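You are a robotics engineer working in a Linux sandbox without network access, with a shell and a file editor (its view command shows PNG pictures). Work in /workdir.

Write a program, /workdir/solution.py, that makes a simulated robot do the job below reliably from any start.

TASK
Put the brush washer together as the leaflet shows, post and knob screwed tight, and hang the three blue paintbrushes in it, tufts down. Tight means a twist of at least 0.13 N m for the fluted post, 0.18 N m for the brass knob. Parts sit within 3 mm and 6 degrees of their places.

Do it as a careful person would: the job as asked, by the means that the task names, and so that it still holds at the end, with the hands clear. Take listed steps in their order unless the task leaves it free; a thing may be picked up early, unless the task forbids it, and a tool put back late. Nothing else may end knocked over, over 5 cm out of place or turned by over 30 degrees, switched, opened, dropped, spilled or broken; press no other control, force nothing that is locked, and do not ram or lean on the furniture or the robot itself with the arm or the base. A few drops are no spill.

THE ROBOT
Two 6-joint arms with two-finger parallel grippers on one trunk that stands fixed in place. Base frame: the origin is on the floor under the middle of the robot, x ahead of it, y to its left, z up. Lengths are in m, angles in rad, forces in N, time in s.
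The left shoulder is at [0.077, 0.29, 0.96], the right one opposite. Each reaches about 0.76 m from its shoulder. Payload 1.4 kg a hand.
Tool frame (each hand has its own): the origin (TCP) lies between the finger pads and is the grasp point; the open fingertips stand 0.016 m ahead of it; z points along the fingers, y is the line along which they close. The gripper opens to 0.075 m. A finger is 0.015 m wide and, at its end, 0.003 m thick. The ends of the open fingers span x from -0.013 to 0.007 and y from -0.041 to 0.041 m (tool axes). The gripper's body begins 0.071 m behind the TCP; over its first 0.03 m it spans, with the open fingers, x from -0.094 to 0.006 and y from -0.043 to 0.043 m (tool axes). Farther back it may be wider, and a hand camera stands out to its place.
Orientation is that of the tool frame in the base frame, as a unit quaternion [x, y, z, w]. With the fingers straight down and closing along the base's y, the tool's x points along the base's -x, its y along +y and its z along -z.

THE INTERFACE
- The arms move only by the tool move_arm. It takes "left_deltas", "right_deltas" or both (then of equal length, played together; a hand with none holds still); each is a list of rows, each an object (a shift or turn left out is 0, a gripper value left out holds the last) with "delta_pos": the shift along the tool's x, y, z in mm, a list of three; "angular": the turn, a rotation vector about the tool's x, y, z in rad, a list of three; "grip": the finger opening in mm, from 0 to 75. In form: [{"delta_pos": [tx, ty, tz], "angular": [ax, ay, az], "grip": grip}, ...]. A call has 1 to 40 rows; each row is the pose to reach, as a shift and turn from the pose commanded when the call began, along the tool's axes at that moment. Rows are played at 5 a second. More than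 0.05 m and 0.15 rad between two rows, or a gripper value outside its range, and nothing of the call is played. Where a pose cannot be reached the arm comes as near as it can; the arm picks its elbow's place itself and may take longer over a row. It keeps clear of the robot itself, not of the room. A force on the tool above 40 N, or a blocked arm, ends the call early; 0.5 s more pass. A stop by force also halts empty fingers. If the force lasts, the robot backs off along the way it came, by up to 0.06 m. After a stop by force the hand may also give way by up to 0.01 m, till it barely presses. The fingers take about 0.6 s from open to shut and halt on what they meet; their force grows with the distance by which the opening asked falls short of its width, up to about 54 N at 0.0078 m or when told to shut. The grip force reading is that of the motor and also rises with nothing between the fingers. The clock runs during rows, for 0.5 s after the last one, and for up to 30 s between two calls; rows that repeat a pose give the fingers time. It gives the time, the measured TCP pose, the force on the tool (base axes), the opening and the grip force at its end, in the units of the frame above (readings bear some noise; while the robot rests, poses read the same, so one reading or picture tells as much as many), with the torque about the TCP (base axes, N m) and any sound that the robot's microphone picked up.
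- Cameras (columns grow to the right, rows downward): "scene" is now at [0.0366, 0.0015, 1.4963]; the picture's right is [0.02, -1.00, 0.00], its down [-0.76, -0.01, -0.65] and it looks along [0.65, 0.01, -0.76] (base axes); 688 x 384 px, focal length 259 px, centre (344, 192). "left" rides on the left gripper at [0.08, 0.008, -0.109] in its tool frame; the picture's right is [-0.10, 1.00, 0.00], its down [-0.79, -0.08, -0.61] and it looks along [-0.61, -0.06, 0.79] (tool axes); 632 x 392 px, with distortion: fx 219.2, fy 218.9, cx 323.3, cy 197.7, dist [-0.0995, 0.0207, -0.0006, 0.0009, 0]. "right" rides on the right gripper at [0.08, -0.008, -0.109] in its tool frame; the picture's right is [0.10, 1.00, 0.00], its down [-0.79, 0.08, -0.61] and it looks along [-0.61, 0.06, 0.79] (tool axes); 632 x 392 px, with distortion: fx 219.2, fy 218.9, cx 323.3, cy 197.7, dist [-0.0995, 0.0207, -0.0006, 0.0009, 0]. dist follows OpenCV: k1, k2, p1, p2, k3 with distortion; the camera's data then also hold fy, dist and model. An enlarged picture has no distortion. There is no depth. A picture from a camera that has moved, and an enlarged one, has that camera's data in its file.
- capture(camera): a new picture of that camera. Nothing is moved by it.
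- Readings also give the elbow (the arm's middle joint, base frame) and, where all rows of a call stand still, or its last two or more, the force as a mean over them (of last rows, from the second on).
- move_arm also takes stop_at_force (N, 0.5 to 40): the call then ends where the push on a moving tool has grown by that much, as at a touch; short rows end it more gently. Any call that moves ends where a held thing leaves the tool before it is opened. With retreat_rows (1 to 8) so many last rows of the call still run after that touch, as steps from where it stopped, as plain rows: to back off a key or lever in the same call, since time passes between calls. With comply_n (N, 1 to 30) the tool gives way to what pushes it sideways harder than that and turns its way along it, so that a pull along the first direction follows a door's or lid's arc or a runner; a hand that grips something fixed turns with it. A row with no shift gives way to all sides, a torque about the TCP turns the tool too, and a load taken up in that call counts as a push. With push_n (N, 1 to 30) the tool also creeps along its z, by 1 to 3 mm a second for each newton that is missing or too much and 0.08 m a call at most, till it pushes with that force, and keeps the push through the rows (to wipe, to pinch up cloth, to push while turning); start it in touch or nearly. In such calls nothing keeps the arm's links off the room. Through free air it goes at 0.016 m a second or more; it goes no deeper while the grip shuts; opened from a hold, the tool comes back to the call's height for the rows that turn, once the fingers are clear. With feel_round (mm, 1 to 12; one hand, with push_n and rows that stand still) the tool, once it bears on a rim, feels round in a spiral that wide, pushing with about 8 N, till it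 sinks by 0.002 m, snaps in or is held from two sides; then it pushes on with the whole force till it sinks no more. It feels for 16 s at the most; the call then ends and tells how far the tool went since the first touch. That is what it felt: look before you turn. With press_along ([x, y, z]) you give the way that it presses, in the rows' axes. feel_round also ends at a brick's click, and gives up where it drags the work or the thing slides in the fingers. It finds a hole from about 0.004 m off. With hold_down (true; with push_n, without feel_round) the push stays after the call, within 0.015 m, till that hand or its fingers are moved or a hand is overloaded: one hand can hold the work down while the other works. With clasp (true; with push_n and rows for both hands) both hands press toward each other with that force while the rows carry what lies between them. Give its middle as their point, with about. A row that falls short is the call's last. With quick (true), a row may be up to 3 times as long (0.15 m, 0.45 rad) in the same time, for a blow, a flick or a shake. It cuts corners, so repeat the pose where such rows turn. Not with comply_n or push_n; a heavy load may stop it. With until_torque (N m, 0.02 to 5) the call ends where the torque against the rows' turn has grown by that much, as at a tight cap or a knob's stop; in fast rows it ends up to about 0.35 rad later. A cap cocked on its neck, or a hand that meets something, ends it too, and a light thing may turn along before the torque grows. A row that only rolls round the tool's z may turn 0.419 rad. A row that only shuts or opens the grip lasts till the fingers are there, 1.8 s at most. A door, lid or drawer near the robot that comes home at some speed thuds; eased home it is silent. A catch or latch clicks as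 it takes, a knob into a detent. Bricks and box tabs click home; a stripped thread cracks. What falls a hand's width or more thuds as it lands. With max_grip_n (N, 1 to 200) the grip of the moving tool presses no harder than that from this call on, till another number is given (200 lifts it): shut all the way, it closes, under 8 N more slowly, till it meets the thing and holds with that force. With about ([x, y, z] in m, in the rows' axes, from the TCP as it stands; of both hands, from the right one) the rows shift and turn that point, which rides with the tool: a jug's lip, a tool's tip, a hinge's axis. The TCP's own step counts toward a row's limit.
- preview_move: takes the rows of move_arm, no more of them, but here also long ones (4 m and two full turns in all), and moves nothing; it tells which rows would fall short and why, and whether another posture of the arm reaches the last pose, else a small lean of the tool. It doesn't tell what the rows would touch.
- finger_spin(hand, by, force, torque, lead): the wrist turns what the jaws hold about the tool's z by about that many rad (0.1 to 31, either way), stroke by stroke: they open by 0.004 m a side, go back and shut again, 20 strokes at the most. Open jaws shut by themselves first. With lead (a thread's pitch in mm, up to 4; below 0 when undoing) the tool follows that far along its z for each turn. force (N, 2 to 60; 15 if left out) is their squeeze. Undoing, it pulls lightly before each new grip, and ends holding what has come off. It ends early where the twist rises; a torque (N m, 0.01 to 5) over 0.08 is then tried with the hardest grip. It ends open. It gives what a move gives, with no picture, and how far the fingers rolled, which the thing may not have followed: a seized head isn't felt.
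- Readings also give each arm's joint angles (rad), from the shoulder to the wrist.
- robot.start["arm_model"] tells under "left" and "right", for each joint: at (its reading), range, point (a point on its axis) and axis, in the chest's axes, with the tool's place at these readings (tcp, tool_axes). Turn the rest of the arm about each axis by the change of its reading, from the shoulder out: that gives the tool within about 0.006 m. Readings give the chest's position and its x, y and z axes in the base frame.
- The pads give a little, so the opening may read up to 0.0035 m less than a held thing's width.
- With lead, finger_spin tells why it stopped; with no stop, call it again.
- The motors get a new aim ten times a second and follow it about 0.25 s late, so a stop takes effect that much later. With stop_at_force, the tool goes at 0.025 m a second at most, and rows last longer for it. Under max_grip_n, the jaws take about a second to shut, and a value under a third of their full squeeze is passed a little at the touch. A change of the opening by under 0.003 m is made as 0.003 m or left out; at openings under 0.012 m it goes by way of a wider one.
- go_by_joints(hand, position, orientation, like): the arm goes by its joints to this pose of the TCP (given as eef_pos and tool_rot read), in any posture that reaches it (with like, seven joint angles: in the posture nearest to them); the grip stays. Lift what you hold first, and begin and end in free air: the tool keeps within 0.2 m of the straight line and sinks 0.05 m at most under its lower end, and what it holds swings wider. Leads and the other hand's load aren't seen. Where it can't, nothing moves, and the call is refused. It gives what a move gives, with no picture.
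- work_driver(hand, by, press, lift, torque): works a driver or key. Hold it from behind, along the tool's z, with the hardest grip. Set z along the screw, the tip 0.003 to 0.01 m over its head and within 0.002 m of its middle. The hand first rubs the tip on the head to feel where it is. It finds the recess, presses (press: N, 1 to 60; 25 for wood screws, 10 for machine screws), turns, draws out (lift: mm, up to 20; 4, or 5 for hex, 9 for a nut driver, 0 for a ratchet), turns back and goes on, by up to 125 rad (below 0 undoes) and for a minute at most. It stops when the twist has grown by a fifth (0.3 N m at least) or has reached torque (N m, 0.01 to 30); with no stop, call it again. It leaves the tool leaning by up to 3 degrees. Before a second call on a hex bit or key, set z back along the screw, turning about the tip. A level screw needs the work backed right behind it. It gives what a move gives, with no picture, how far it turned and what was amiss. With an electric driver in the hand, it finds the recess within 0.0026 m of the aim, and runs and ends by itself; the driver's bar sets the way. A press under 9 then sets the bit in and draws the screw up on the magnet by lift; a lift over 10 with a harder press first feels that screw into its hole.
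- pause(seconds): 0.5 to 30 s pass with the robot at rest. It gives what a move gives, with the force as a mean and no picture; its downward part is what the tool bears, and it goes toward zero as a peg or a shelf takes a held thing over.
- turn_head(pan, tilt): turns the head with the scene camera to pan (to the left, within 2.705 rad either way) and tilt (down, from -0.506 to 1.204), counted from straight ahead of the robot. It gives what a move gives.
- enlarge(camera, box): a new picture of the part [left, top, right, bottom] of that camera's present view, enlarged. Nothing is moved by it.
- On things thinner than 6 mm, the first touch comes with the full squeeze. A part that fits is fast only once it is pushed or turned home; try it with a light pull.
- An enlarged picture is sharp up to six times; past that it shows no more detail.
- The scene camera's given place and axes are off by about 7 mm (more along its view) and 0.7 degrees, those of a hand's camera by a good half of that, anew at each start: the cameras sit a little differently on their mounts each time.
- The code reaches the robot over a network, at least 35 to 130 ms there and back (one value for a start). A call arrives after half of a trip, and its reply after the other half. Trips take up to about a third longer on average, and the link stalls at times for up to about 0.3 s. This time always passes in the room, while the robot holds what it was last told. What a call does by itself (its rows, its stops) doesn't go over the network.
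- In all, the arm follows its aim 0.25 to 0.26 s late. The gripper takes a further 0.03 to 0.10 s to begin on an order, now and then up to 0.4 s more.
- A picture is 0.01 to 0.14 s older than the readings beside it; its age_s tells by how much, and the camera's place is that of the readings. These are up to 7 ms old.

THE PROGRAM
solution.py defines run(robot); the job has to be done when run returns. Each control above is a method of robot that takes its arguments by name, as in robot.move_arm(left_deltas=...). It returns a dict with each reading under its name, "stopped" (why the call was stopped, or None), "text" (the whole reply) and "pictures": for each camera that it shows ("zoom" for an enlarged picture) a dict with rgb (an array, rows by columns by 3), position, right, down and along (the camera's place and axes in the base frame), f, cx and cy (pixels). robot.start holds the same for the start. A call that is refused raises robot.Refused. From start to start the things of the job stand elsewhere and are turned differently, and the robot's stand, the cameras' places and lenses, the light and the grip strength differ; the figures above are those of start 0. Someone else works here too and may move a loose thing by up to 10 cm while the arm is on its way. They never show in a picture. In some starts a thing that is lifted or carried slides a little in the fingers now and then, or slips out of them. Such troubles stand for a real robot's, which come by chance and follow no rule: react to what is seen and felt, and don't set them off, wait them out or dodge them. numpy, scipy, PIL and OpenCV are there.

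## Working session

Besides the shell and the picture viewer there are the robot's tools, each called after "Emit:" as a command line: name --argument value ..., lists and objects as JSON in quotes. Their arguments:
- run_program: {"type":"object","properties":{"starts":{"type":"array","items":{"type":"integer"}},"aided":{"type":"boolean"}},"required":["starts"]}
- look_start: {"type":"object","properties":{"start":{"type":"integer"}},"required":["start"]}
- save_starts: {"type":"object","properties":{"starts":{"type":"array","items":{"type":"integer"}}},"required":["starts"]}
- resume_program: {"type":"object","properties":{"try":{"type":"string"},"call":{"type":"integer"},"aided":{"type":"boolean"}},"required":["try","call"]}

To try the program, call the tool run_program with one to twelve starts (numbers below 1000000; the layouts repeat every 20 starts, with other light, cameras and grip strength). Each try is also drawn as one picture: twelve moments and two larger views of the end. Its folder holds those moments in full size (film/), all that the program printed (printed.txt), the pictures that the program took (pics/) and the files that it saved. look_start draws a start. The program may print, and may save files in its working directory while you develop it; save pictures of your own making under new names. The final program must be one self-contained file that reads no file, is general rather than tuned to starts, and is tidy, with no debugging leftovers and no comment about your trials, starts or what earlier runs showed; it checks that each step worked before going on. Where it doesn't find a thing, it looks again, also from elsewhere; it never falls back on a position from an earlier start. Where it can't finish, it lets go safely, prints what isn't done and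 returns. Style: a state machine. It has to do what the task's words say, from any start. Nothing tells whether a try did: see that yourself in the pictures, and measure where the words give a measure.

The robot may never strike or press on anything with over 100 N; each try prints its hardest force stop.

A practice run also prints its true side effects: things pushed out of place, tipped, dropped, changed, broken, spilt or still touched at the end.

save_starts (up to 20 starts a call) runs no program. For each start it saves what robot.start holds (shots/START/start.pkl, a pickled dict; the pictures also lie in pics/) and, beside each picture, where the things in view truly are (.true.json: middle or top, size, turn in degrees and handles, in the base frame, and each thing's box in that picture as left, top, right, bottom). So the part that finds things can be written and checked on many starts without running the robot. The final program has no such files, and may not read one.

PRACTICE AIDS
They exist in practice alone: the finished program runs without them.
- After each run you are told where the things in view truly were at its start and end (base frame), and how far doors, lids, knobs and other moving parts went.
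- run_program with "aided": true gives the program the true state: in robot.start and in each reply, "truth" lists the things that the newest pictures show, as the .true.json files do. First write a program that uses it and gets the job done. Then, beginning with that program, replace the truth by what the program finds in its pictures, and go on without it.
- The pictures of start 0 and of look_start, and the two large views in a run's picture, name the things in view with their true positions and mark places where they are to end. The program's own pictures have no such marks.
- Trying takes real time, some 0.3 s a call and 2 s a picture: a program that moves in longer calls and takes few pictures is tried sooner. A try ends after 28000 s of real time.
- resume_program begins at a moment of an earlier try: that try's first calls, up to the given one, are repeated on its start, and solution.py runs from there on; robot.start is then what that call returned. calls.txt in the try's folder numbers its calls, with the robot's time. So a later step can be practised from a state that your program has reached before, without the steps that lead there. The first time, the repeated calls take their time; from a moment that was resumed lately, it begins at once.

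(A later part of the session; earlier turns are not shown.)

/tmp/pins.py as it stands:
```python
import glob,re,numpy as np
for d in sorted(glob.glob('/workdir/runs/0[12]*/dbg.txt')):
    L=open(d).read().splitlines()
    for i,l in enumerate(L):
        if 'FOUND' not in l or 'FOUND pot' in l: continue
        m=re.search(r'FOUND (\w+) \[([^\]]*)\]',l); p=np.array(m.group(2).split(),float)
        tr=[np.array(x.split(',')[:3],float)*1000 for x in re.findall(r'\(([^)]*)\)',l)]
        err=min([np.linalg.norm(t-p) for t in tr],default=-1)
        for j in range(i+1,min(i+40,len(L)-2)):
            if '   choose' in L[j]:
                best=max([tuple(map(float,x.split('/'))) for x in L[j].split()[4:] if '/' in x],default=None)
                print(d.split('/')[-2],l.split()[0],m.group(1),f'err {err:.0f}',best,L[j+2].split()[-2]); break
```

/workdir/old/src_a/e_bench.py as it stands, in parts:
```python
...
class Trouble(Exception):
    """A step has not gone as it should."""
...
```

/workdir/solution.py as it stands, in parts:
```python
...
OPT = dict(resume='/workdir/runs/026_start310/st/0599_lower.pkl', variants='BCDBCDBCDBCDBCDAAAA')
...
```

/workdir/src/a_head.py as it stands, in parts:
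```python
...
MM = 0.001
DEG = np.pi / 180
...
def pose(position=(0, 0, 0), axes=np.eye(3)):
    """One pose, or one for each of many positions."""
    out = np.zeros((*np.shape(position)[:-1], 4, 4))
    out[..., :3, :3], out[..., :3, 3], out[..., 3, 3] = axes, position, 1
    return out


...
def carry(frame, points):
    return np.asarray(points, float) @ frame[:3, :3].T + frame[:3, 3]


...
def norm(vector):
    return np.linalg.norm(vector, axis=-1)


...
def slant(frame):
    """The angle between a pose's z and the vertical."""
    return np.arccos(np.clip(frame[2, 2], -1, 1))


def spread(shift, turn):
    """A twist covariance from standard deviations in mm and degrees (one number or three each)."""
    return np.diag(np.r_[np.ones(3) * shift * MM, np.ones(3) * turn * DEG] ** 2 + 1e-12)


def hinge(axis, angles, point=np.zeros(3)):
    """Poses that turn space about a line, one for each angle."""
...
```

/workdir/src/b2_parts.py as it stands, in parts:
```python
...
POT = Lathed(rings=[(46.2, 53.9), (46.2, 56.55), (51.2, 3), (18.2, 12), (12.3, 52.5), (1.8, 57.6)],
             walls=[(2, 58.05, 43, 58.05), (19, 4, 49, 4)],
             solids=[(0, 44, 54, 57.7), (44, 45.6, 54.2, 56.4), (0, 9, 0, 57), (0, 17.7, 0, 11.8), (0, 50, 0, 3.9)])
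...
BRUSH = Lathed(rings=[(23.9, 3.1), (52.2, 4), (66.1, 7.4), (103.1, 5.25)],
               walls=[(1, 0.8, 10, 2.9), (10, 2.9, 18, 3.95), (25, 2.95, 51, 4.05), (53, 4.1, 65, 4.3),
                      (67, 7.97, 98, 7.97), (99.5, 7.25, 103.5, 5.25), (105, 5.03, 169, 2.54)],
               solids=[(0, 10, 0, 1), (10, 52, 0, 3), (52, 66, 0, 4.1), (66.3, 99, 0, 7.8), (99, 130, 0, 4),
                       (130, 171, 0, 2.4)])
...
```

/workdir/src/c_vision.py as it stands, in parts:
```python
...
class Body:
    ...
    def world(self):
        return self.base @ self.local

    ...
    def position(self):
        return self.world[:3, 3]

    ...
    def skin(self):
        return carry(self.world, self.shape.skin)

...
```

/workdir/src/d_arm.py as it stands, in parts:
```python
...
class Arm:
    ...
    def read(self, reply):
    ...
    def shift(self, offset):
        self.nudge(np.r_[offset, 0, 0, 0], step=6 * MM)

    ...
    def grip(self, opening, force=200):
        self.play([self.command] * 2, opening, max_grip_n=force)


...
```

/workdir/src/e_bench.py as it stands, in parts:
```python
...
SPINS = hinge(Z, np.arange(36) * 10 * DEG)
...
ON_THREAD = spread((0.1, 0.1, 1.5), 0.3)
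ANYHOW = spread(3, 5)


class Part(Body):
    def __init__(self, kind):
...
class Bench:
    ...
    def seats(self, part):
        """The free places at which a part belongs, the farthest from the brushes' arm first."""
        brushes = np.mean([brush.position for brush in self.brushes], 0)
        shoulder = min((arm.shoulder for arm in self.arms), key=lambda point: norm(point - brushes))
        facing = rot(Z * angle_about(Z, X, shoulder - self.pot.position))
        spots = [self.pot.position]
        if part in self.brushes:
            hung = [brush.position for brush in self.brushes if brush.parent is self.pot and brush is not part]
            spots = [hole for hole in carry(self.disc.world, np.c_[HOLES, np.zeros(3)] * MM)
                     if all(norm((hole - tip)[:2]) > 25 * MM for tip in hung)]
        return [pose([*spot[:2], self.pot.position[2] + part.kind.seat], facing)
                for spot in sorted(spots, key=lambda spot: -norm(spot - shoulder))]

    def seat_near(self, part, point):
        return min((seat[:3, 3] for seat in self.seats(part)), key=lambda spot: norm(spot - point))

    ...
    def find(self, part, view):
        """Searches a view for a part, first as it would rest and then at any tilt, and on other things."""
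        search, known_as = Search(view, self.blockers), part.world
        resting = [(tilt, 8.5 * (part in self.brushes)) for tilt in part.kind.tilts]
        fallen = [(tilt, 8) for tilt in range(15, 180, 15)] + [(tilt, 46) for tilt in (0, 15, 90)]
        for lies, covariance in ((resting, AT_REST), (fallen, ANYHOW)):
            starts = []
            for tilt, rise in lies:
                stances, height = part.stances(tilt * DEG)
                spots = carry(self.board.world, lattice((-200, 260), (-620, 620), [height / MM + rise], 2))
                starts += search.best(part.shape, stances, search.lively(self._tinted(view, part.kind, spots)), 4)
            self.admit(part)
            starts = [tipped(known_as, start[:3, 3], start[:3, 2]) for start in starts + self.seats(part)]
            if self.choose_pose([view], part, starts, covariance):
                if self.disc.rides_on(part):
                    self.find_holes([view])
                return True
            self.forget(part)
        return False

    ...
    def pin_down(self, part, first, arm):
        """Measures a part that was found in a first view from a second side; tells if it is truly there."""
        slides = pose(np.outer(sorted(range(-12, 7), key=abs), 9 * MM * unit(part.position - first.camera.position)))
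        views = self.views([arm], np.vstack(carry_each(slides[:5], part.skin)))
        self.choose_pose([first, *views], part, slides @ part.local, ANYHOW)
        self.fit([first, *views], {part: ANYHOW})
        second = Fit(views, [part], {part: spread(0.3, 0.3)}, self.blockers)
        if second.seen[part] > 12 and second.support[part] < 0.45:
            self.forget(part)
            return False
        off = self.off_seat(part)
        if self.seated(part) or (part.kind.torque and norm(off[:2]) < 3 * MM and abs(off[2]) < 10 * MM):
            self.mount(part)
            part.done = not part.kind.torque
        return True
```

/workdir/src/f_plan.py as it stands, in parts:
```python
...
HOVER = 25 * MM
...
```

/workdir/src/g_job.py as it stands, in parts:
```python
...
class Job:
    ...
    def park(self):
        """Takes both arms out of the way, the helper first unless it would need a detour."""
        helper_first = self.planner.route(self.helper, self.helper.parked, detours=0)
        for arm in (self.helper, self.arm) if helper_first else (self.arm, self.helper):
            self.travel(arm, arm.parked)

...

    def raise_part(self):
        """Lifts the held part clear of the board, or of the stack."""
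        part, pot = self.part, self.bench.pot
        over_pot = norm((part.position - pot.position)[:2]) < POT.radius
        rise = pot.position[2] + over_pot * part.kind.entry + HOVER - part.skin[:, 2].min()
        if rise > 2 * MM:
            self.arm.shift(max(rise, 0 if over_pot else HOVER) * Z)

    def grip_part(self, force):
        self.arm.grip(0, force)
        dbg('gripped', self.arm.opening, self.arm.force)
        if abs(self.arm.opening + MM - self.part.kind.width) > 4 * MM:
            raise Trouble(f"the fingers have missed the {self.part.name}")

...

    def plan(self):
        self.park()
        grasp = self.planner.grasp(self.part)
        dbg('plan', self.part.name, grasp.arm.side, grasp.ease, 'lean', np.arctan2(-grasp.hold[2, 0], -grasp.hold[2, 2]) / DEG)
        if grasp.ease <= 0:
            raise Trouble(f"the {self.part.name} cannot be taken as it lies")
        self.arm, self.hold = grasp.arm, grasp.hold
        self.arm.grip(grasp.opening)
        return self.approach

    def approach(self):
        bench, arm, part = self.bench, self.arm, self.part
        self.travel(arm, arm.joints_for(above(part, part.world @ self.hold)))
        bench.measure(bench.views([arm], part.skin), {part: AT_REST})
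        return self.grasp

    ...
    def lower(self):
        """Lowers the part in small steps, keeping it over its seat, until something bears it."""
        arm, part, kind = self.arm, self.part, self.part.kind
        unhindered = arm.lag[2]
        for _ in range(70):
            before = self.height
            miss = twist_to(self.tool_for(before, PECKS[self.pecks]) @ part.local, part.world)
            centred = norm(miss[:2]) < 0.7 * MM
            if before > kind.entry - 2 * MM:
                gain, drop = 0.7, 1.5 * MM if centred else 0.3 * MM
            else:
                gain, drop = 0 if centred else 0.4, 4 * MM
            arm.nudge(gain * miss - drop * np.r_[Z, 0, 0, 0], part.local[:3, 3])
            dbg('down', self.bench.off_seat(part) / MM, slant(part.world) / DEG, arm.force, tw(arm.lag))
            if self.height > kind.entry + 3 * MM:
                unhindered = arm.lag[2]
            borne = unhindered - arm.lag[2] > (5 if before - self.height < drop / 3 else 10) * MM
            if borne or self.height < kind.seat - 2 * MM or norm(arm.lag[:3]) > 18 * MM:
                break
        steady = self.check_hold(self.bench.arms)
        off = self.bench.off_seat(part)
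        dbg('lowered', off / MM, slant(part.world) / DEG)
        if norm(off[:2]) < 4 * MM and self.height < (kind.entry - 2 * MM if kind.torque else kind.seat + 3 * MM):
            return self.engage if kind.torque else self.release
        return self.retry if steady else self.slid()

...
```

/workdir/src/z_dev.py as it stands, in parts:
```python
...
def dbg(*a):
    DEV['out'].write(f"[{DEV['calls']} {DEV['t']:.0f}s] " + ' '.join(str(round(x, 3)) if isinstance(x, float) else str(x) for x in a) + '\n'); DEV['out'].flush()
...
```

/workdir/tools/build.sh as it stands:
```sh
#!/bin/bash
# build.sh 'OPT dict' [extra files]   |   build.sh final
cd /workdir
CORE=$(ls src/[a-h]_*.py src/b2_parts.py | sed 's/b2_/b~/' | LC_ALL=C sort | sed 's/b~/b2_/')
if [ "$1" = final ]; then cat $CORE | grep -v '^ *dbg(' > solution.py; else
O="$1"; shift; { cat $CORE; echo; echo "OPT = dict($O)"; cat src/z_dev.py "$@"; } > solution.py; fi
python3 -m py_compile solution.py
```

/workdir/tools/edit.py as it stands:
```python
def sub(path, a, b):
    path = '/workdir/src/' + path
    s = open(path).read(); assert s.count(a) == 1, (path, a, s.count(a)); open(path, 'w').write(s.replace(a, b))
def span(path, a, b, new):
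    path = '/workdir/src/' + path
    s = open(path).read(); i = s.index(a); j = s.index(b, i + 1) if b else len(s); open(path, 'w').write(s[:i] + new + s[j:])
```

```bash
cd /workdir; sed -i 's/map(int,x.split/map(float,x.split/' /tmp/pins.py; python3 /tmp/pins.py | tail -70
```

```text
017_start0 [322 knob err 8 (84.0, 0.91) 50.0,
017_start12 [45 sieve err 11 (153.0, 0.9) 156.0,
018_start14 [58 sieve err 11 (155.0, 0.94, 280.0) -65.0,
018_start14 [143 post err 45 (64.0, 0.8, 212.0) -90.0,
018_start14 [382 disc err 10 (238.0, 0.92, 496.0) -51.0,
018_start14 [513 knob err 8 (73.0, 0.89, 150.0) -39.0,
018_start14 [906 brush err 84 (93.0, 0.83, 236.0) -90.0,
018_start15 [62 sieve err 11 (149.0, 0.95, 316.0) -93.0,
018_start15 [82 sieve err 11 (192.0, 0.97, 320.0) -94.0,
018_start15 [175 post err 47 (95.0, 0.72, 294.0) -109.0,
018_start15 [385 disc err 10 (141.0, 0.96, 498.0) -169.0,
018_start15 [486 knob err 8 (71.0, 0.9, 154.0) 58.0,
018_start15 [754 brush err 85 (60.0, 0.95, 335.0) -90.0,
018_start15 [788 brush err 91 (143.0, 0.87, 322.0) -90.0,
018_start15 [791 brush err 91 (50.0, 0.93, 321.0) -90.0,
018_start15 [829 brush err 89 (49.0, 0.86, 312.0) -90.0,
018_start15 [985 brush err 234 (37.0, 0.45, 307.0) -30.0,
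018_start8 [57 sieve err 11 (96.0, 0.94, 203.0) 61.0,
018_start8 [351 disc err 11 (184.0, 0.97, 521.0) -36.0,
018_start8 [381 disc err 12 (144.0, 0.92, 313.0) -61.0,
018_start8 [472 knob err 9 (76.0, 0.88, 152.0) -37.0,
018_start8 [684 brush err 91 (137.0, 0.86, 315.0) 89.0,
018_start9 [57 sieve err 14 (22.0, 0.31, 254.0) it
018_start9 [72 sieve err 14 (21.0, 0.32, 254.0) it
018_start9 [87 sieve err 15 (19.0, 0.28, 253.0) it
018_start9 [102 sieve err 14 (23.0, 0.33, 254.0) it
018_start9 [117 sieve err 15 (22.0, 0.32, 253.0) it
018_start9 [132 sieve err 15 (14.0, 0.32, 255.0) it
018_start9 [147 sieve err 14 (22.0, 0.32, 253.0) it
018_start9 [162 sieve err 15 (23.0, 0.32, 254.0) it
018_start9 [177 sieve err 15 (21.0, 0.32, 254.0) it
018_start9 [192 sieve err 14 (21.0, 0.31, 253.0) it
018_start9 [207 sieve err 15 (20.0, 0.31, 251.0) it
018_start9 [222 sieve err 15 (16.0, 0.29, 253.0) it
018_start9 [237 sieve err 15 (21.0, 0.31, 254.0) it
018_start9 [252 sieve err 15 (21.0, 0.31, 253.0) it
018_start9 [267 sieve err 15 (23.0, 0.32, 254.0) it
019_start22 [234 disc err 0 (280.0, 0.98, 512.0) dis:0.98/382
019_start29 [438 post err 6 (71.0, 0.78, 224.0) pos:0.77/166
019_start29 [461 post err 6 (71.0, 0.76, 224.0) pos:0.81/162
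019_start29 [484 post err 6 (72.0, 0.79, 222.0) pos:0.77/161
019_start29 [507 post err 5 (68.0, 0.76, 224.0) pos:0.81/163
019_start29 [530 post err 6 (71.0, 0.79, 226.0) pos:0.81/165
019_start29 [553 post err 6 (71.0, 0.84, 224.0) pos:0.84/165
019_start29 [576 post err 6 (75.0, 0.83, 224.0) pos:0.85/164
019_start30 [246 disc err 1 (262.0, 0.95, 489.0) dis:0.96/387
019_start31 [116 post err 1 (64.0, 0.72, 228.0) pos:0.69/163
019_start31 [352 knob err 1 (76.0, 0.92, 159.0) kno:0.89/122
019_start31 [379 knob err 1 (76.0, 0.9, 158.0) kno:0.88/122
019_start31 [411 knob err 1 (76.0, 0.92, 156.0) kno:0.90/122
019_start34 [298 disc err 1 (270.0, 0.97, 485.0) dis:0.96/377
019_start34 [407 knob err 1 (75.0, 0.92, 155.0) kno:0.90/129
019_start36 [45 sieve err 1 (169.0, 0.95, 314.0) sie:0.93/222
023_start23 [309 knob err 1 (81.0, 0.93, 152.0) kno:0.91/121
023_start24 [53 sieve err 0 (163.0, 0.96, 268.0) sie:0.96/196
023_start39 [291 disc err 1 (282.0, 0.99, 498.0) dis:0.99/395
023_start55 [44 sieve err 1 (188.0, 0.97, 299.0) sie:0.96/232
026_start308 [50 sieve err 0 (179.0, 1.0) sie:0.98/196
026_start310 [242 disc err 1 (270.0, 1.0) dis:0.96/378
026_start310 [648 brush err 179 (33.0, 0.0) bru:0.46/179
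026_start313 [658 brush err 201 (38.0, 1.0) bru:0.52/195
026_start319 [44 sieve err 1 (186.0, 1.0) sie:0.97/232
```

```bash
cd /workdir; cat > /tmp/ed.py <<'EOF'
exec(open('/workdir/tools/edit.py').read())
sub('e_bench.py', '''ANYHOW = spread(3, 5)
''', '''ANYHOW = spread(3, 5)
NECK = 59 * MM * Z
LEANING = pose(4 * MM * Z) @ SPINS[::2] @ hinge(Y, 24 * DEG, NECK)
''')
sub('e_bench.py', '''            hung = [brush.position for brush in self.brushes if brush.parent is self.pot and brush is not part]
''', '''            necks = [carry(brush.world, NECK) for brush in self.brushes if brush in self.known and brush is not part]
''')
sub('e_bench.py', '''if all(norm((hole - tip)[:2]) > 25 * MM for tip in hung)]''', '''if all(norm(hole - neck) > 25 * MM for neck in necks)]''')
sub('e_bench.py', '''    def seat_near(self, part, point):''', '''    def perches(self, part):
        """The poses that a part may have on the stack; a brush may also lean in its hole."""
        leans = LEANING if part in self.brushes and self.disc.done else []
        return [seat @ lean for seat in self.seats(part) for lean in (np.eye(4), *leans)]

    def seat_near(self, part, point):''')
sub('e_bench.py', 'for start in starts + self.seats(part)]', 'for start in starts + self.perches(part)]')
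sub('e_bench.py', 'second.support[part] < 0.45', 'second.support[part] < 0.6')
span('g_job.py', '    def plan(self):', '    def approach(self):', '''    def plan(self):
        """Settles how to take the part or, if there is no way to it yet, another of its kind."""
        self.park()
        for part in [part for part in self.bench.parts if part.shape is self.part.shape and not part.done]:
            grasp = self.planner.grasp(part)
            dbg('plan', part.name, grasp.arm.side, grasp.ease, 'lean', np.arctan2(-grasp.hold[2, 0], -grasp.hold[2, 2]) / DEG)
            if grasp.ease > 0:
                self.part, self.arm, self.hold = part, grasp.arm, grasp.hold
                self.arm.grip(grasp.opening)
                return self.approach
        raise Trouble(f"the {self.part.name} cannot be taken as it lies")

''')
sub('g_job.py', '''        """Lowers the part in small steps, keeping it over its seat, until something bears it."""
        arm, part, kind = self.arm, self.part, self.part.kind
''', '''        """Lowers the part in small steps, keeping it over its seat, until something bears it.

        A brush is not pressed onto the disc, which would spring back and topple it.
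        """
        arm, part, kind = self.arm, self.part, self.part.kind
        floor = kind.seat + (OPT.get('floor', 1.2) if part.shape is BRUSH else -4) * MM
''')
sub('g_job.py', 'gain, drop = 0 if centred else 0.4, 4 * MM', 'gain, drop = 0 if centred else 0.4, np.clip(before - floor, 0.7 * MM, 4 * MM)')
sub('g_job.py', 'self.height < kind.seat - 2 * MM or', 'self.height < floor or')
span('g_job.py', '    def raise_part(self):', '    def grip_part', '''    def raise_part(self):
        """Lifts the held part clear of the board, or draws it out of the stack along its own axis."""
        part, pot = self.part, self.bench.pot
        over_pot = norm((part.skin.mean(0) - pot.position)[:2]) < POT.radius
        way = part.world[:3, 2] if over_pot and slant(part.world) < 30 * DEG else Z
        rise = pot.position[2] + over_pot * part.kind.entry + HOVER - part.skin[:, 2].min()
        if rise > 2 * MM:
            self.arm.shift(max(rise, 0 if over_pot else HOVER) * way / way[2])

''')
EOF
python3 /tmp/ed.py; sed -i "s/OPT.get('floor', 1.2)/1.2/" src/g_job.py; tools/build.sh "resume='/workdir/runs/026_start310/st/0632_verify.pkl'"
```

```text
(no output)
```

Emit:
resume_program --try "026_start310" --call 632 --aided true

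```text
start 310: the program ran to its end; ended at 1482 s after 159 calls; force stops 0; side effects: none; picture: runs/029_start310/film.png
truly, at the start (base frame, m): washer sieve middle [0.355, 0.168, 0.753], turned -79.0 degrees; brush holder disc middle [0.52, 0.121, 0.752], turned 165.0 degrees; blue paintbrush middle [0.46, -0.215, 0.758], turned -90.0 degrees; blue paintbrush middle [0.46, -0.29, 0.758], turned -90.0 degrees; blue paintbrush middle [0.46, -0.365, 0.758], turned -90.0 degrees; fluted post middle [0.39, 0.265, 0.787], turned -90.0 degrees; brass knob middle [0.463, 0.341, 0.75], turned -121.0 degrees; washer pot middle [0.47, -0.045, 0.767], turned -90.0 degrees; brush washer board middle [0.44, -0.045, 0.744], turned -90.0 degrees
truly, at the end (base frame, m): washer sieve middle [0.468, -0.046, 0.771], turned -95.0 degrees; brush holder disc middle [0.468, -0.046, 0.853], turned 166.0 degrees; blue paintbrush middle [0.436, -0.055, 0.868], turned -102.0 degrees; blue paintbrush middle [0.478, -0.013, 0.868], turned -123.0 degrees; blue paintbrush middle [0.493, -0.071, 0.868], turned -85.0 degrees; fluted post middle [0.468, -0.045, 0.828], turned -121.0 degrees; brass knob middle [0.468, -0.045, 0.872], turned -165.0 degrees
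Setback: the brush is not where it was
The brush washer is put together and the brushes hang in it.
```

```bash
cd /workdir; grep -v '   fit' runs/029_start310/dbg.txt | sed 's/  */ /g' | cut -c1-210 | awk '!/ down / || 1' | awk '{ if ($3=="down") {buf2=buf1; buf1=buf0; buf0=$0; n=1} else { if (n) {print buf2; print buf1; print buf0; n=0}; print } }'
```

```text
[0 1250s] STATE verify brush
[4 1250s] TROUBLE verify the brush is not where it was
[4 1250s] STATE recover brush
[7 1255s] STATE search brush
[16 1267s] choose brush 6/0 16/1 9/0 12/0 -2/0 -3/0 -2/0 -3/0 -5/0 -5/0 -3/0 -2/0 -1/0 2/0 4/0 28/1 5/0 1/0 1/0 4/0 3/0 1/0 -1/0 2/0 -0/0 -2/0 -5/0 -5/0 -5/0 -3/0 -2/0 -2/0 1/0 1/0 -3/0 -1/0 -2/0 -3/0 -0/0 -1/0
[16 1267s] FOUND brush [498.41 -61.8 870.52] [0.23 0.34 0.91] [(0.459, -0.214, 0.758, -90.0, 90), (0.478, -0.013, 0.868, -123.0, 0), (0.498, -0.061, 0.87, -59.0, 24)]
[19 1276s] choose brush 105/1 102/1 104/1 30/0 62/1 26/0 14/0 12/0 5/0 8/0 -2/0 9/0 -3/0 -10/0 -15/0 -20/0 -19/0 -22/0 -19/0
[19 1276s] STATE choose brush
[19 1276s] STATE plan brush
[20 1283s] plan brush right 0.168 lean 50.0
[21 1286s] STATE approach brush
[24 1292s] STATE grasp brush
[31 1302s] gripped 0.0148 [0.4 0.1 1.7]
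[31 1302s] STATE lift brush
[34 1306s] choose brush 88/1 88/1 88/1 68/1 64/1 85/1
[34 1306s] held 0.0148 [-0.9 -0.1 0.7 0. -2.3 -0. ] 0.91
[34 1306s] STATE bring brush
[34 1306s] goal 0.998
[40 1316s] choose brush 130/1 128/1 82/1 128/1 42/0 128/1
[40 1316s] held 0.0148 [-0.4 -0.1 0.2 0. -1.6 -0. ] 0.895
[40 1316s] STATE align brush
[46 1322s] choose brush 125/1 123/1 79/1 123/1 123/1 126/1
[46 1322s] held 0.0148 [-0.4 -0. 0.2 0. -1.6 -0. ] 0.892
[46 1322s] STATE lower brush
[74 1360s] down [0.02 0.14 2.44] 0.154 [ 0.1 -0.1 0.5] [ 1.8 -0. 0.2 -0. 0. -0.1]
[75 1361s] down [0.1 0.18 2.55] 0.152 [0.5 0.6 0.5] [ 1.7 -0. -1.1 -0.1 -0. -0.1]
[76 1362s] down [ 0.22 -0.33 0.56] 0.154 [ 0.5 -1.1 0.2] [ 1.5 0.5 -0.5 -0.1 -0. -0.1]
[80 1362s] choose brush 87/1 84/1 52/1 44/1 80/1 49/1
[80 1362s] held 0.0148 [-0.6 0. 1.1 -0. -1.7 0. ] 0.869
[80 1362s] lowered [ 0.27 -0.98 0.39] 0.102
[80 1362s] STATE release brush
[83 1370s] STATE verify brush
[87 1370s] seated brush [ 0.42 -0.65 0.38] 0.091 [(0.468, -0.045, 0.767, -93.0, 0)] [(0.459, -0.214, 0.758, -90.0, 90), (0.478, -0.013, 0.868, -123.0, 0), (0.493, -0.071, 0.868, -85.0, 0)]
[87 1370s] STATE choose brush
[87 1370s] STATE plan brush
[89 1382s] plan brush right 0.676 lean 80.0
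[90 1384s] STATE approach brush
[93 1388s] STATE grasp brush
[99 1397s] gripped 0.0148 [-0.2 0.3 -0.9]
[99 1397s] STATE lift brush
[102 1399s] choose brush 80/1 76/1 80/1 75/1 78/1 57/1
[102 1399s] held 0.0148 [ 0.3 0.7 -2.5 -0.1 -0.1 0.4] 0.881
[102 1399s] STATE bring brush
[102 1399s] goal 0.983
[108 1413s] choose brush 124/1 122/1 120/1 44/0 122/1 120/1
[108 1413s] held 0.0148 [ 0.4 0.4 -2.7 -0.1 -0.8 0.4] 0.86
[108 1413s] STATE align brush
[114 1420s] choose brush 110/1 106/1 106/1 44/0 58/1 25/0
[114 1420s] held 0.0148 [ 0.3 0.3 -2.7 -0. -0.5 0.3] 0.834
[114 1420s] STATE lower brush
[139 1453s] down [0.15 0.35 8.14] 0.045 [0.2 0.5 0.3] [ 1.4 -0.1 -0.4 0. -0.4 0. ]
[140 1454s] down [ 0.21 -0.1 4.23] 0.012 [ 0.4 0.1 -0.3] [ 1.3 0.3 -0.4 0. -0.5 0. ]
[141 1455s] down [ 0.36 -0.13 1.13] 0.05 [-1.1 -0.1 0.7] [ 1.2 0.4 -0.4 0. -0.4 0. ]
[145 1455s] choose brush 120/1 -5/0 2/0 9/0 118/1 1/0
[145 1455s] held 0.0148 [ 0.3 0. -2.6 0. -0.4 -0. ] 0.892
[145 1455s] lowered [ 0.52 -0.34 0.96] 0.266
[145 1455s] STATE release brush
[148 1463s] STATE verify brush
[152 1463s] seated brush [ 0.18 -0.45 0.39] 0.08 [(0.468, -0.045, 0.767, -93.0, 0)] [(0.436, -0.055, 0.868, -102.0, 0), (0.478, -0.013, 0.868, -123.0, 0), (0.493, -0.071, 0.868, -85.0, 0)]
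[152 1463s] STATE choose brush
[152 1463s] STATE inspect brush
[158 1476s] seated brush [0.41 0.17 0.49] 0.099 [(0.468, -0.045, 0.767, -93.0, 0)] [(0.436, -0.055, 0.868, -102.0, 0), (0.478, -0.013, 0.868, -123.0, 0), (0.493, -0.071, 0.868, -85.0, 0)]
[158 1476s] seated brush [ 0.53 -0.94 0.53] 0.104 [(0.468, -0.045, 0.767, -93.0, 0)] [(0.436, -0.055, 0.868, -102.0, 0), (0.478, -0.013, 0.868, -123.0, 0), (0.493, -0.071, 0.868, -85.0, 0)]
[158 1476s] seated brush [ 0.25 -0.66 0.49] 0.168 [(0.468, -0.045, 0.767, -93.0, 0)] [(0.436, -0.055, 0.868, -102.0, 0), (0.478, -0.013, 0.868, -123.0, 0), (0.493, -0.071, 0.868, -85.0, 0)]
```

```bash
cd /workdir; tools/build.sh "resume='/workdir/runs/026_start313/st/0642_verify.pkl'"
```

```text
(no output)
```

Emit:
resume_program --try "026_start313" --call 642 --aided true

```text
start 313: the program ran to its end; ended at 1385 s after 161 calls; force stops 0; side effects: none; picture: runs/030_start313/film.png
truly, at the start (base frame, m): washer sieve middle [0.337, 0.102, 0.753], turned 12.0 degrees; brush holder disc middle [0.598, 0.186, 0.752], turned 177.0 degrees; blue paintbrush middle [0.459, -0.265, 0.758], turned -90.0 degrees; blue paintbrush middle [0.459, -0.34, 0.758], turned -90.0 degrees; blue paintbrush middle [0.459, -0.415, 0.758], turned -90.0 degrees; fluted post middle [0.39, 0.215, 0.787], turned -90.0 degrees; brass knob middle [0.448, 0.168, 0.75], turned -11.0 degrees; washer pot middle [0.47, -0.095, 0.767], turned -90.0 degrees; brush washer board middle [0.44, -0.095, 0.744], turned -90.0 degrees
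truly, at the end (base frame, m): washer sieve middle [0.47, -0.096, 0.771], turned -18.0 degrees; brush holder disc middle [0.469, -0.095, 0.853], turned 158.0 degrees; blue paintbrush middle [0.434, -0.1, 0.868], turned -48.0 degrees; blue paintbrush middle [0.483, -0.064, 0.868], turned -131.0 degrees; blue paintbrush middle [0.491, -0.123, 0.868], turned -79.0 degrees; fluted post middle [0.469, -0.095, 0.828], turned -129.0 degrees; brass knob middle [0.469, -0.095, 0.872], turned -55.0 degrees
Setback: the brush is not where it was
The brush washer is put together and the brushes hang in it.
```

```bash
cd /workdir; tools/build.sh ""
```

```text
(no output)
```

Emit:
run_program --starts '[330,333,324,334,320,321,323,326,327,329]' --aided true

```text
start 330: the program ran to its end; ended at 1278 s after 689 calls; force stops 0; side effects: none; picture: runs/031_start330/film.png
truly, at the start (base frame, m): washer sieve middle [0.355, 0.168, 0.753], turned -79.0 degrees; brush holder disc middle [0.52, 0.121, 0.752], turned 165.0 degrees; blue paintbrush middle [0.46, -0.215, 0.758], turned -90.0 degrees; blue paintbrush middle [0.46, -0.29, 0.758], turned -90.0 degrees; blue paintbrush middle [0.46, -0.365, 0.758], turned -90.0 degrees; fluted post middle [0.39, 0.265, 0.787], turned -90.0 degrees; brass knob middle [0.463, 0.341, 0.75], turned -121.0 degrees
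truly, at the end (base frame, m): washer sieve middle [0.47, -0.044, 0.771], turned -114.0 degrees; brush holder disc middle [0.47, -0.043, 0.853], turned 166.0 degrees; blue paintbrush middle [0.493, -0.066, 0.868], turned -53.0 degrees; blue paintbrush middle [0.436, -0.053, 0.868], turned -43.0 degrees; blue paintbrush middle [0.477, -0.01, 0.868], turned -122.0 degrees; fluted post middle [0.469, -0.043, 0.828], turned -123.0 degrees; brass knob middle [0.469, -0.043, 0.872], turned -155.0 degrees
The post is tightened with 0.35 N m.
The knob is tightened with 0.35 N m.
The brush washer is put together and the brushes hang in it.

start 333: the program ran to its end; ended at 1304 s after 720 calls; force stops 0; side effects: none; picture: runs/031_start333/film.png
truly, at the start (base frame, m): washer sieve middle [0.337, 0.102, 0.753], turned 12.0 degrees; brush holder disc middle [0.598, 0.186, 0.752], turned 177.0 degrees; blue paintbrush middle [0.459, -0.265, 0.758], turned -90.0 degrees; blue paintbrush middle [0.459, -0.34, 0.758], turned -90.0 degrees; blue paintbrush middle [0.459, -0.415, 0.758], turned -90.0 degrees; fluted post middle [0.39, 0.215, 0.787], turned -90.0 degrees; brass knob middle [0.448, 0.168, 0.75], turned -11.0 degrees; brush washer board middle [0.44, -0.095, 0.744], turned -90.0 degrees; washer pot middle [0.47, -0.095, 0.767], turned -90.0 degrees
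truly, at the end (base frame, m): washer sieve middle [0.47, -0.092, 0.771], turned -17.0 degrees; brush holder disc middle [0.47, -0.092, 0.853], turned 154.0 degrees; blue paintbrush middle [0.435, -0.095, 0.868], turned -48.0 degrees; blue paintbrush middle [0.488, -0.119, 0.868], turned -68.0 degrees; blue paintbrush middle [0.484, -0.06, 0.868], turned -129.0 degrees; fluted post middle [0.469, -0.092, 0.828], turned -128.0 degrees; brass knob middle [0.469, -0.092, 0.872], turned -56.0 degrees
The post is tightened with 0.34 N m.
The knob is tightened with 0.34 N m.
The brush washer is put together and the brushes hang in it.

start 324: the program ran to its end; ended at 1385 s after 737 calls; force stops 0; side effects: none; picture: runs/031_start324/film.png
truly, at the start (base frame, m): washer sieve middle [0.31, 0.147, 0.753], turned -144.0 degrees; brush holder disc middle [0.445, 0.205, 0.752], turned 168.0 degrees; blue paintbrush middle [0.359, -0.165, 0.758], turned -90.0 degrees; blue paintbrush middle [0.359, -0.24, 0.758], turned -90.0 degrees; blue paintbrush middle [0.359, -0.315, 0.758], turned -90.0 degrees; fluted post middle [0.29, 0.315, 0.787], turned -90.0 degrees; brass knob middle [0.215, 0.343, 0.75], turned 67.0 degrees; washer pot middle [0.37, 0.005, 0.767], turned -90.0 degrees; brush washer board middle [0.34, 0.005, 0.744], turned -90.0 degrees; brush washer leaflet middle [0.656, 0.077, 0.863], turned -88.0 degrees
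truly, at the end (base frame, m): washer sieve middle [0.369, 0.007, 0.771], turned -166.0 degrees; brush holder disc middle [0.369, 0.007, 0.853], turned 57.0 degrees; blue paintbrush middle [0.339, -0.009, 0.868], turned -60.0 degrees; blue paintbrush middle [0.397, -0.011, 0.868], turned -50.0 degrees; blue paintbrush middle [0.371, 0.041, 0.868], turned -110.0 degrees; fluted post middle [0.369, 0.007, 0.828], turned -81.0 degrees; brass knob middle [0.369, 0.007, 0.872], turned 11.0 degrees
The post is tightened with 0.34 N m.
Setback: the left arm stopped in row 5 (left hand): the held thing left the tool; the commanded pose is now the measured one
The knob is tightened with 0.33 N m.
The brush washer is put together and the brushes hang in it.

start 334: the program ran to its end; ended at 1635 s after 962 calls; force stops 0; side effects: none; picture: runs/031_start334/film.png
truly, at the start (base frame, m): washer sieve middle [0.391, 0.191, 0.753], turned -64.0 degrees; brush holder disc middle [0.631, 0.164, 0.752], turned 5.0 degrees; blue paintbrush middle [0.51, -0.165, 0.758], turned -90.0 degrees; blue paintbrush middle [0.51, -0.24, 0.758], turned -90.0 degrees; blue paintbrush middle [0.51, -0.315, 0.758], turned -90.0 degrees; fluted post middle [0.44, 0.315, 0.787], turned -90.0 degrees; brass knob middle [0.616, 0.391, 0.75], turned -41.0 degrees; brush washer board middle [0.49, 0.005, 0.744], turned -90.0 degrees; washer pot middle [0.52, 0.005, 0.767], turned -90.0 degrees
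truly, at the end (base frame, m): washer sieve middle [0.52, 0.004, 0.771], turned -72.0 degrees; brush holder disc middle [0.52, 0.005, 0.853], turned -74.0 degrees; blue paintbrush middle [0.527, 0.037, 0.868], turned -112.0 degrees; blue paintbrush middle [0.545, -0.02, 0.868], turned -32.0 degrees; blue paintbrush middle [0.487, -0.004, 0.868], turned -122.0 degrees; fluted post middle [0.519, 0.005, 0.828], turned -111.0 degrees; brass knob middle [0.519, 0.005, 0.872], turned -48.0 degrees
The post is tightened with 0.35 N m.
Setback: the left arm stopped in row 7 (left hand): the held thing left the tool; the commanded pose is now the measured one
The knob is tightened with 0.41 N m.
The brush washer is put together and the brushes hang in it.

start 320: the program ran to its end; ended at 1510 s after 849 calls; force stops 0; side effects: none; picture: runs/031_start320/film.png
truly, at the start (base frame, m): washer sieve middle [0.397, 0.174, 0.753], turned -80.0 degrees; brush holder disc middle [0.542, 0.194, 0.752], turned -6.0 degrees; blue paintbrush middle [0.509, -0.215, 0.758], turned -90.0 degrees; blue paintbrush middle [0.509, -0.29, 0.758], turned -90.0 degrees; blue paintbrush middle [0.509, -0.365, 0.758], turned -90.0 degrees; fluted post middle [0.44, 0.265, 0.787], turned -90.0 degrees; brass knob middle [0.489, 0.34, 0.75], turned 50.0 degrees; brush washer board middle [0.49, -0.045, 0.744], turned -90.0 degrees; washer pot middle [0.52, -0.045, 0.767], turned -90.0 degrees
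truly, at the end (base frame, m): washer sieve middle [0.517, -0.047, 0.771], turned -105.0 degrees; brush holder disc middle [0.517, -0.047, 0.853], turned -77.0 degrees; blue paintbrush middle [0.484, -0.055, 0.868], turned -116.0 degrees; blue paintbrush middle [0.541, -0.071, 0.868], turned -55.0 degrees; blue paintbrush middle [0.527, -0.014, 0.868], turned -127.0 degrees; fluted post middle [0.517, -0.047, 0.828], turned -53.0 degrees; brass knob middle [0.517, -0.047, 0.872], turned 21.0 degrees
Setback: the sieve is not where it was
Setback: the left arm stopped in row 7 (left hand): the held thing left the tool; the commanded pose is now the measured one
The post is tightened with 0.35 N m.
The knob is tightened with 0.35 N m.
The brush washer is put together and the brushes hang in it.

start 321: the program ran to its end; ended at 1366 s after 761 calls; force stops 0; side effects: none; picture: runs/031_start321/film.png
truly, at the start (base frame, m): washer sieve middle [0.365, 0.074, 0.753], turned 89.0 degrees; brush holder disc middle [0.592, 0.252, 0.752], turned 144.0 degrees; blue paintbrush middle [0.459, -0.265, 0.758], turned -90.0 degrees; blue paintbrush middle [0.459, -0.34, 0.758], turned -90.0 degrees; blue paintbrush middle [0.459, -0.415, 0.758], turned -90.0 degrees; fluted post middle [0.39, 0.215, 0.787], turned -90.0 degrees; brass knob middle [0.454, 0.228, 0.75], turned -81.0 degrees; washer pot middle [0.47, -0.095, 0.767], turned -90.0 degrees; brush washer board middle [0.44, -0.095, 0.744], turned -90.0 degrees
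truly, at the end (base frame, m): washer sieve middle [0.471, -0.093, 0.771], turned 56.0 degrees; brush holder disc middle [0.471, -0.093, 0.853], turned 41.0 degrees; blue paintbrush middle [0.437, -0.101, 0.868], turned -47.0 degrees; blue paintbrush middle [0.481, -0.061, 0.868], turned -119.0 degrees; blue paintbrush middle [0.493, -0.117, 0.868], turned -47.0 degrees; fluted post middle [0.47, -0.093, 0.828], turned -129.0 degrees; brass knob middle [0.47, -0.093, 0.872], turned -119.0 degrees
The post is tightened with 0.32 N m.
The knob is tightened with 0.34 N m.
The brush washer is put together and the brushes hang in it.

start 323: the program ran to its end; ended at 1336 s after 699 calls; force stops 0; side effects: none; picture: runs/031_start323/film.png
truly, at the start (base frame, m): washer sieve middle [0.336, 0.276, 0.753], turned 75.0 degrees; brush holder disc middle [0.539, 0.225, 0.752], turned 60.0 degrees; blue paintbrush middle [0.46, -0.115, 0.758], turned -90.0 degrees; blue paintbrush middle [0.46, -0.19, 0.758], turned -90.0 degrees; blue paintbrush middle [0.46, -0.265, 0.758], turned -90.0 degrees; fluted post middle [0.39, 0.365, 0.787], turned -90.0 degrees; brass knob middle [0.435, 0.31, 0.75], turned 125.0 degrees
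truly, at the end (base frame, m): washer sieve middle [0.473, 0.055, 0.771], turned 37.0 degrees; brush holder disc middle [0.473, 0.055, 0.853], turned 55.0 degrees; blue paintbrush middle [0.441, 0.042, 0.868], turned -95.0 degrees; blue paintbrush middle [0.499, 0.035, 0.868], turned -54.0 degrees; blue paintbrush middle [0.476, 0.089, 0.868], turned -114.0 degrees; fluted post middle [0.472, 0.055, 0.828], turned -111.0 degrees; brass knob middle [0.472, 0.055, 0.872], turned 102.0 degrees
The post is tightened with 0.34 N m.
The knob is tightened with 0.34 N m.
The brush washer is put together and the brushes hang in it.

start 326: the program ran to its end; ended at 1260 s after 711 calls; force stops 0; side effects: none; picture: runs/031_start326/film.png
truly, at the start (base frame, m): washer sieve middle [0.257, 0.21, 0.753], turned -7.0 degrees; brush holder disc middle [0.419, 0.275, 0.752], turned -179.0 degrees; blue paintbrush middle [0.359, -0.115, 0.758], turned -90.0 degrees; blue paintbrush middle [0.359, -0.19, 0.758], turned -90.0 degrees; blue paintbrush middle [0.359, -0.265, 0.758], turned -90.0 degrees; fluted post middle [0.29, 0.365, 0.787], turned -90.0 degrees; brass knob middle [0.389, 0.465, 0.75], turned 140.0 degrees; washer pot middle [0.37, 0.055, 0.767], turned -90.0 degrees; brush washer board middle [0.34, 0.055, 0.744], turned -90.0 degrees; brush washer leaflet middle [0.645, 0.103, 0.863], turned -89.0 degrees
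truly, at the end (base frame, m): washer sieve middle [0.367, 0.055, 0.771], turned -39.0 degrees; brush holder disc middle [0.366, 0.055, 0.853], turned 179.0 degrees; blue paintbrush middle [0.338, 0.039, 0.868], turned -53.0 degrees; blue paintbrush middle [0.395, 0.038, 0.868], turned -46.0 degrees; blue paintbrush middle [0.367, 0.089, 0.868], turned -105.0 degrees; fluted post middle [0.366, 0.055, 0.828], turned -179.0 degrees; brass knob middle [0.366, 0.055, 0.872], turned 98.0 degrees
The post is tightened with 0.33 N m.
The knob is tightened with 0.34 N m.
The brush washer is put together and the brushes hang in it.

start 327: the program ran to its end; ended at 1272 s after 711 calls; force stops 0; side effects: none; picture: runs/031_start327/film.png
truly, at the start (base frame, m): washer sieve middle [0.253, 0.295, 0.753], turned -56.0 degrees; brush holder disc middle [0.429, 0.302, 0.752], turned 45.0 degrees; blue paintbrush middle [0.359, -0.065, 0.758], turned -90.0 degrees; blue paintbrush middle [0.359, -0.14, 0.758], turned -90.0 degrees; blue paintbrush middle [0.359, -0.215, 0.758], turned -90.0 degrees; fluted post middle [0.29, 0.415, 0.787], turned -90.0 degrees; brass knob middle [0.389, 0.45, 0.75], turned -144.0 degrees; washer pot middle [0.37, 0.105, 0.767], turned -90.0 degrees; brush washer board middle [0.34, 0.105, 0.744], turned -90.0 degrees; brush washer leaflet middle [0.634, 0.198, 0.863], turned -88.0 degrees
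truly, at the end (base frame, m): washer sieve middle [0.371, 0.104, 0.771], turned -31.0 degrees; brush holder disc middle [0.371, 0.104, 0.853], turned -57.0 degrees; blue paintbrush middle [0.343, 0.085, 0.868], turned -58.0 degrees; blue paintbrush middle [0.4, 0.089, 0.868], turned -42.0 degrees; blue paintbrush middle [0.371, 0.138, 0.868], turned -101.0 degrees; fluted post middle [0.371, 0.104, 0.828], turned -172.0 degrees; brass knob middle [0.371, 0.104, 0.872], turned 179.0 degrees; washer pot middle [0.371, 0.104, 0.767], turned -94.0 degrees; brush washer board middle [0.34, 0.105, 0.744], turned -90.0 degrees
The post is tightened with 0.32 N m.
The knob is tightened with 0.35 N m.
The brush washer is put together and the brushes hang in it.

start 329: the program ran to its end; ended at 1317 s after 735 calls; force stops 0; side effects: none; picture: runs/031_start329/film.png
truly, at the start (base frame, m): washer sieve middle [0.341, 0.172, 0.753], turned 99.0 degrees; brush holder disc middle [0.515, 0.305, 0.752], turned -90.0 degrees; blue paintbrush middle [0.46, -0.065, 0.758], turned -90.0 degrees; blue paintbrush middle [0.46, -0.14, 0.758], turned -90.0 degrees; blue paintbrush middle [0.46, -0.215, 0.758], turned -90.0 degrees; fluted post middle [0.39, 0.415, 0.787], turned -90.0 degrees; brass knob middle [0.307, 0.395, 0.75], turned 126.0 degrees; washer pot middle [0.47, 0.105, 0.767], turned -90.0 degrees; brush washer board middle [0.44, 0.105, 0.744], turned -90.0 degrees
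truly, at the end (base frame, m): washer sieve middle [0.474, 0.103, 0.771], turned 81.0 degrees; brush holder disc middle [0.473, 0.103, 0.853], turned 177.0 degrees; blue paintbrush middle [0.442, 0.089, 0.868], turned -100.0 degrees; blue paintbrush middle [0.5, 0.085, 0.868], turned -51.0 degrees; blue paintbrush middle [0.475, 0.137, 0.868], turned -111.0 degrees; fluted post middle [0.473, 0.103, 0.828], turned -109.0 degrees; brass knob middle [0.473, 0.103, 0.872], turned 64.0 degrees
The post is tightened with 0.31 N m.
The knob is tightened with 0.36 N m.
The brush washer is put together and the brushes hang in it.
```

```bash
cd /workdir; python3 tools/jolts.py 031; for d in runs/031_*; do echo $d retries $(grep -c 'STATE retry' $d/dbg.txt) $(grep 'STATE retry' $d/dbg.txt | awk '{print $5}' | sort | uniq -c | tr -s ' \n' ' ') strokes $(grep -c 'STATE screw post' $d/dbg.txt) $(grep -c 'STATE screw knob' $d/dbg.txt) putdown $(grep -c 'STATE put_down' $d/dbg.txt); done; df -h /workdir | tail -1
```

```text
320 702    0/0                  [-0.41 -0.07 0.69] 0.046 [0.3 0.6 0.1] [ 1. 0.9 -0.5 0.2 -0.2 -0.2] |  [-0.68 0.56 0.48] 0.454
320 771    1/0    0/0           [0.75 0.42 2.09] 0.724 [-1.9 -0.8 2.5] [-0.2 -0.2 -5.9 -0.6 1. -0.2] |  [0.96 0.85 0.32] 1.112
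320 835    0/0    0/0    0/0    [-0.98 -0.87 0.39] 0.212 [-0.2 -0.2 0. ] [ 2.1 1.7 1.7 0.3 -0.4 -0.3] |  [-0.54 -0.88 0.19] 0.305
321 615    0/0                  [ 0.09 -1.31 0.8 ] 0.256 [-1.2 -0.7 1.1] [-0. 2.5 -1.2 0.3 -0.3 -0.1] |  [-0.67 0.05 1.28] 0.171
321 682    0/0    1/0           [ 0.26 -0.14 0.56] 0.105 [-0.9 -0.3 0.6] [ 0.1 0.9 -0.1 0.2 -0.2 -0.2] |  [0.85 0.65 0.51] 0.145
321 747    0/0    0/0    0/0    [ 0.28 -1.07 0.63] 0.298 [0.7 0.8 0.7] [ 0.2 1.8 -0.5 -0.3 -0.1 -0.3] |  [0.35 0.88 0.37] 0.193
323 559    0/0                  [-0.08 0.36 0.4 ] 0.071 [ 0. -0.8 -0.2] [ 2. -2.2 -2.8 -0.1 0.4 -0.3] |  [0.13 0.02 0.25] 0.46
323 621    0/0    0/0           [-0.87 -0.42 0.62] 0.03 [-0.7 -0.5 0.2] [ 2. -0.8 0. 0. 0.3 -0.4] |  [-0.95 0.12 1.12] 0.271
323 685    0/0    0/0    0/0    [-0.19 -0.52 0.74] 0.077 [-0.4 -0.1 -0.8] [ 2. 1.3 1.4 0.3 0.2 -0.1] |  [-0.44 0.4 0.2 ] 0.18
324 598    0/0                  [-0.19 -0.12 0.83] 0.319 [ 0.2 -0.2 -0.7] [ 0.9 0.6 -1.1 -0. 0.2 0.1] |  [0.03 0.25 0.63] 0.341
324 660    0/0    0/0           [0.58 0.1 0.81] 0.254 [-0.6 1. 1.5] [ 0.1 -0.2 -0.1 0.1 -0. 0.3] |  [-0.23 0.98 0.29] 0.042
324 723    0/0    0/0    0/0    [-0.17 0.14 0.88] 0.142 [-0.1 -0.3 1.3] [ 0.4 -0.8 0.7 0.4 -0.1 0.4] |  [ 0.21 -1.32 0.38] 0.27
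326 567    0/0                  [-0.88 -0.08 0.54] 0.299 [ 0.1 0.5 -0.1] [-0.1 0.3 -0.6 -0.1 0.1 -0.2] |  [-1.24 -0.48 0.43] 0.264
326 635    0/0    0/0           [-0.02 -0.19 1.06] 0.189 [0.9 0.7 0.1] [-1.4 1.4 0.5 -0.1 0.3 0.1] |  [-0.87 -0.11 0.78] 0.536
326 697    0/0    0/0    0/0    [ 1.08 -0.27 0.82] 0.091 [0.6 0.4 0.2] [-1.6 1. 0.9 0.1 0.2 -0.1] |  [ 0.74 -0.49 0.6 ] 0.109
327 564    0/0                  [ 0.48 -0.32 0.2 ] 0.16 [-1.1 -0.2 1.9] [-2.9 -1.1 -3. -0.2 0.4 0.2] |  [ 1.9 -0.07 0.46] 0.042
327 634    0/0    0/0           [ 0.66 -0.37 0.42] 0.107 [ 0.8 -0.4 1.2] [-1.8 -0.7 -3. 0.2 0.3 -0.1] |  [-0.75 1.2 0.5 ] 0.234
327 697    0/0    0/0    0/0    [ 0.08 -0.3 1.13] 0.18 [-0.3 -0.2 0.2] [-1.9 0. -1.3 -0.1 0.3 0.3] |  [ 0.68 -0.99 0.99] 0.178
329 587    0/0                  [-0.19 -0.05 1.09] 0.098 [-0.5 -0.4 0. ] [ 2.5 -1. -3.2 -0.2 0.2 -0.1] |  [0.02 0.2 0.41] 0.387
329 651    0/0    0/0           [-0.01 0.23 0.68] 0.18 [ 0.4 -0.1 -0.2] [ 2.6 -0.3 -0.4 -0. -0.5 -0.5] |  [-0.84 0.93 0.44] 0.4
329 721    0/0    0/0    0/0    [-0.02 -0.26 1.13] 0.155 [-0.7 -0.4 0.5] [ 2.9 1.5 -1.5 0.4 -0.2 0. ] |  [0.02 0.53 0.19] 0.093
330 544    0/0                  [-0.15 0.65 0.64] 0.222 [-0.8 0.3 0.7] [ 0.4 1.1 -0.4 0. -0.2 -0.2] |  [-0.06 0.89 0.52] 0.4
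330 609    0/0    0/0           [-0.7 -0.2 -0.02] 0.096 [ 0.1 -0.9 1. ] [ 1.5 2. 2.3 -0. -0.1 -0.1] |  [-1.05 0.82 0.49] 0.347
330 675    0/0    0/0    0/0    [-0.14 -0.15 0.8 ] 0.045 [-0.3 0.4 -0.7] [ 0.8 2.8 2.2 -0.2 0. -0. ] |  [-0.63 0.73 0.31] 0.101
333 571    0/0                  [-0.29 0.36 0.92] 0.52 [ 0. -0.6 0. ] [ 1.2 0.1 0.8 -0.4 0.2 -0.4] |  [0.38 1.66 0.38] 0.354
333 637    1/0    0/0           [-0.91 0.65 0.5 ] 0.059 [0.7 0. 0.9] [ 1.2 0.9 0.4 0. -0.3 -0.3] |  [-0.35 -0.37 0.35] 0.308
333 706    0/0    0/0    0/0    [ 0.01 -0.26 0.86] 0.267 [-0.6 0.6 -0.2] [ 0.2 1.2 0.2 -0. -0.5 -0.2] |  [-0.09 0.16 0.23] 0.193
334 813    0/0                  [-0.02 -0.26 0.59] 0.0 [-0.3 -1.5 0.2] [ 0.1 1.3 0.6 0.5 -0.1 -0.3] |  [-0.42 0.54 0.56] 0.226
334 877    0/0    0/0           [ 0.52 -0.06 1.18] 0.264 [0. 0.1 0. ] [ 0.8 0.3 0.4 0.3 -0.2 -0.4] |  [ 0.83 -0.57 0.47] 0.324
334 948    0/0    0/0    0/0    [0.1 0.3 1.16] 0.245 [0.3 0.4 1.1] [-0.8 -0.9 -3.4 -0.1 0.4 -0.3] |  [-0.27 0.51 0.23] 0.286
runs/031_start320 retries 2 1 disc 1 knob strokes 10 18 putdown 0
runs/031_start321 retries 3 1 disc 2 post strokes 7 11 putdown 0
runs/031_start323 retries 0 strokes 7 13 putdown 0
runs/031_start324 retries 1 1 knob strokes 7 11 putdown 0
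runs/031_start326 retries 0 strokes 7 10 putdown 0
runs/031_start327 retries 0 strokes 7 10 putdown 0
runs/031_start329 retries 0 strokes 7 12 putdown 0
runs/031_start330 retries 0 strokes 7 12 putdown 0
runs/031_start333 retries 0 strokes 7 11 putdown 0
runs/031_start334 retries 1 1 knob strokes 14 27 putdown 0
/dev/vda        252G  7.8G   74G  10% /
```

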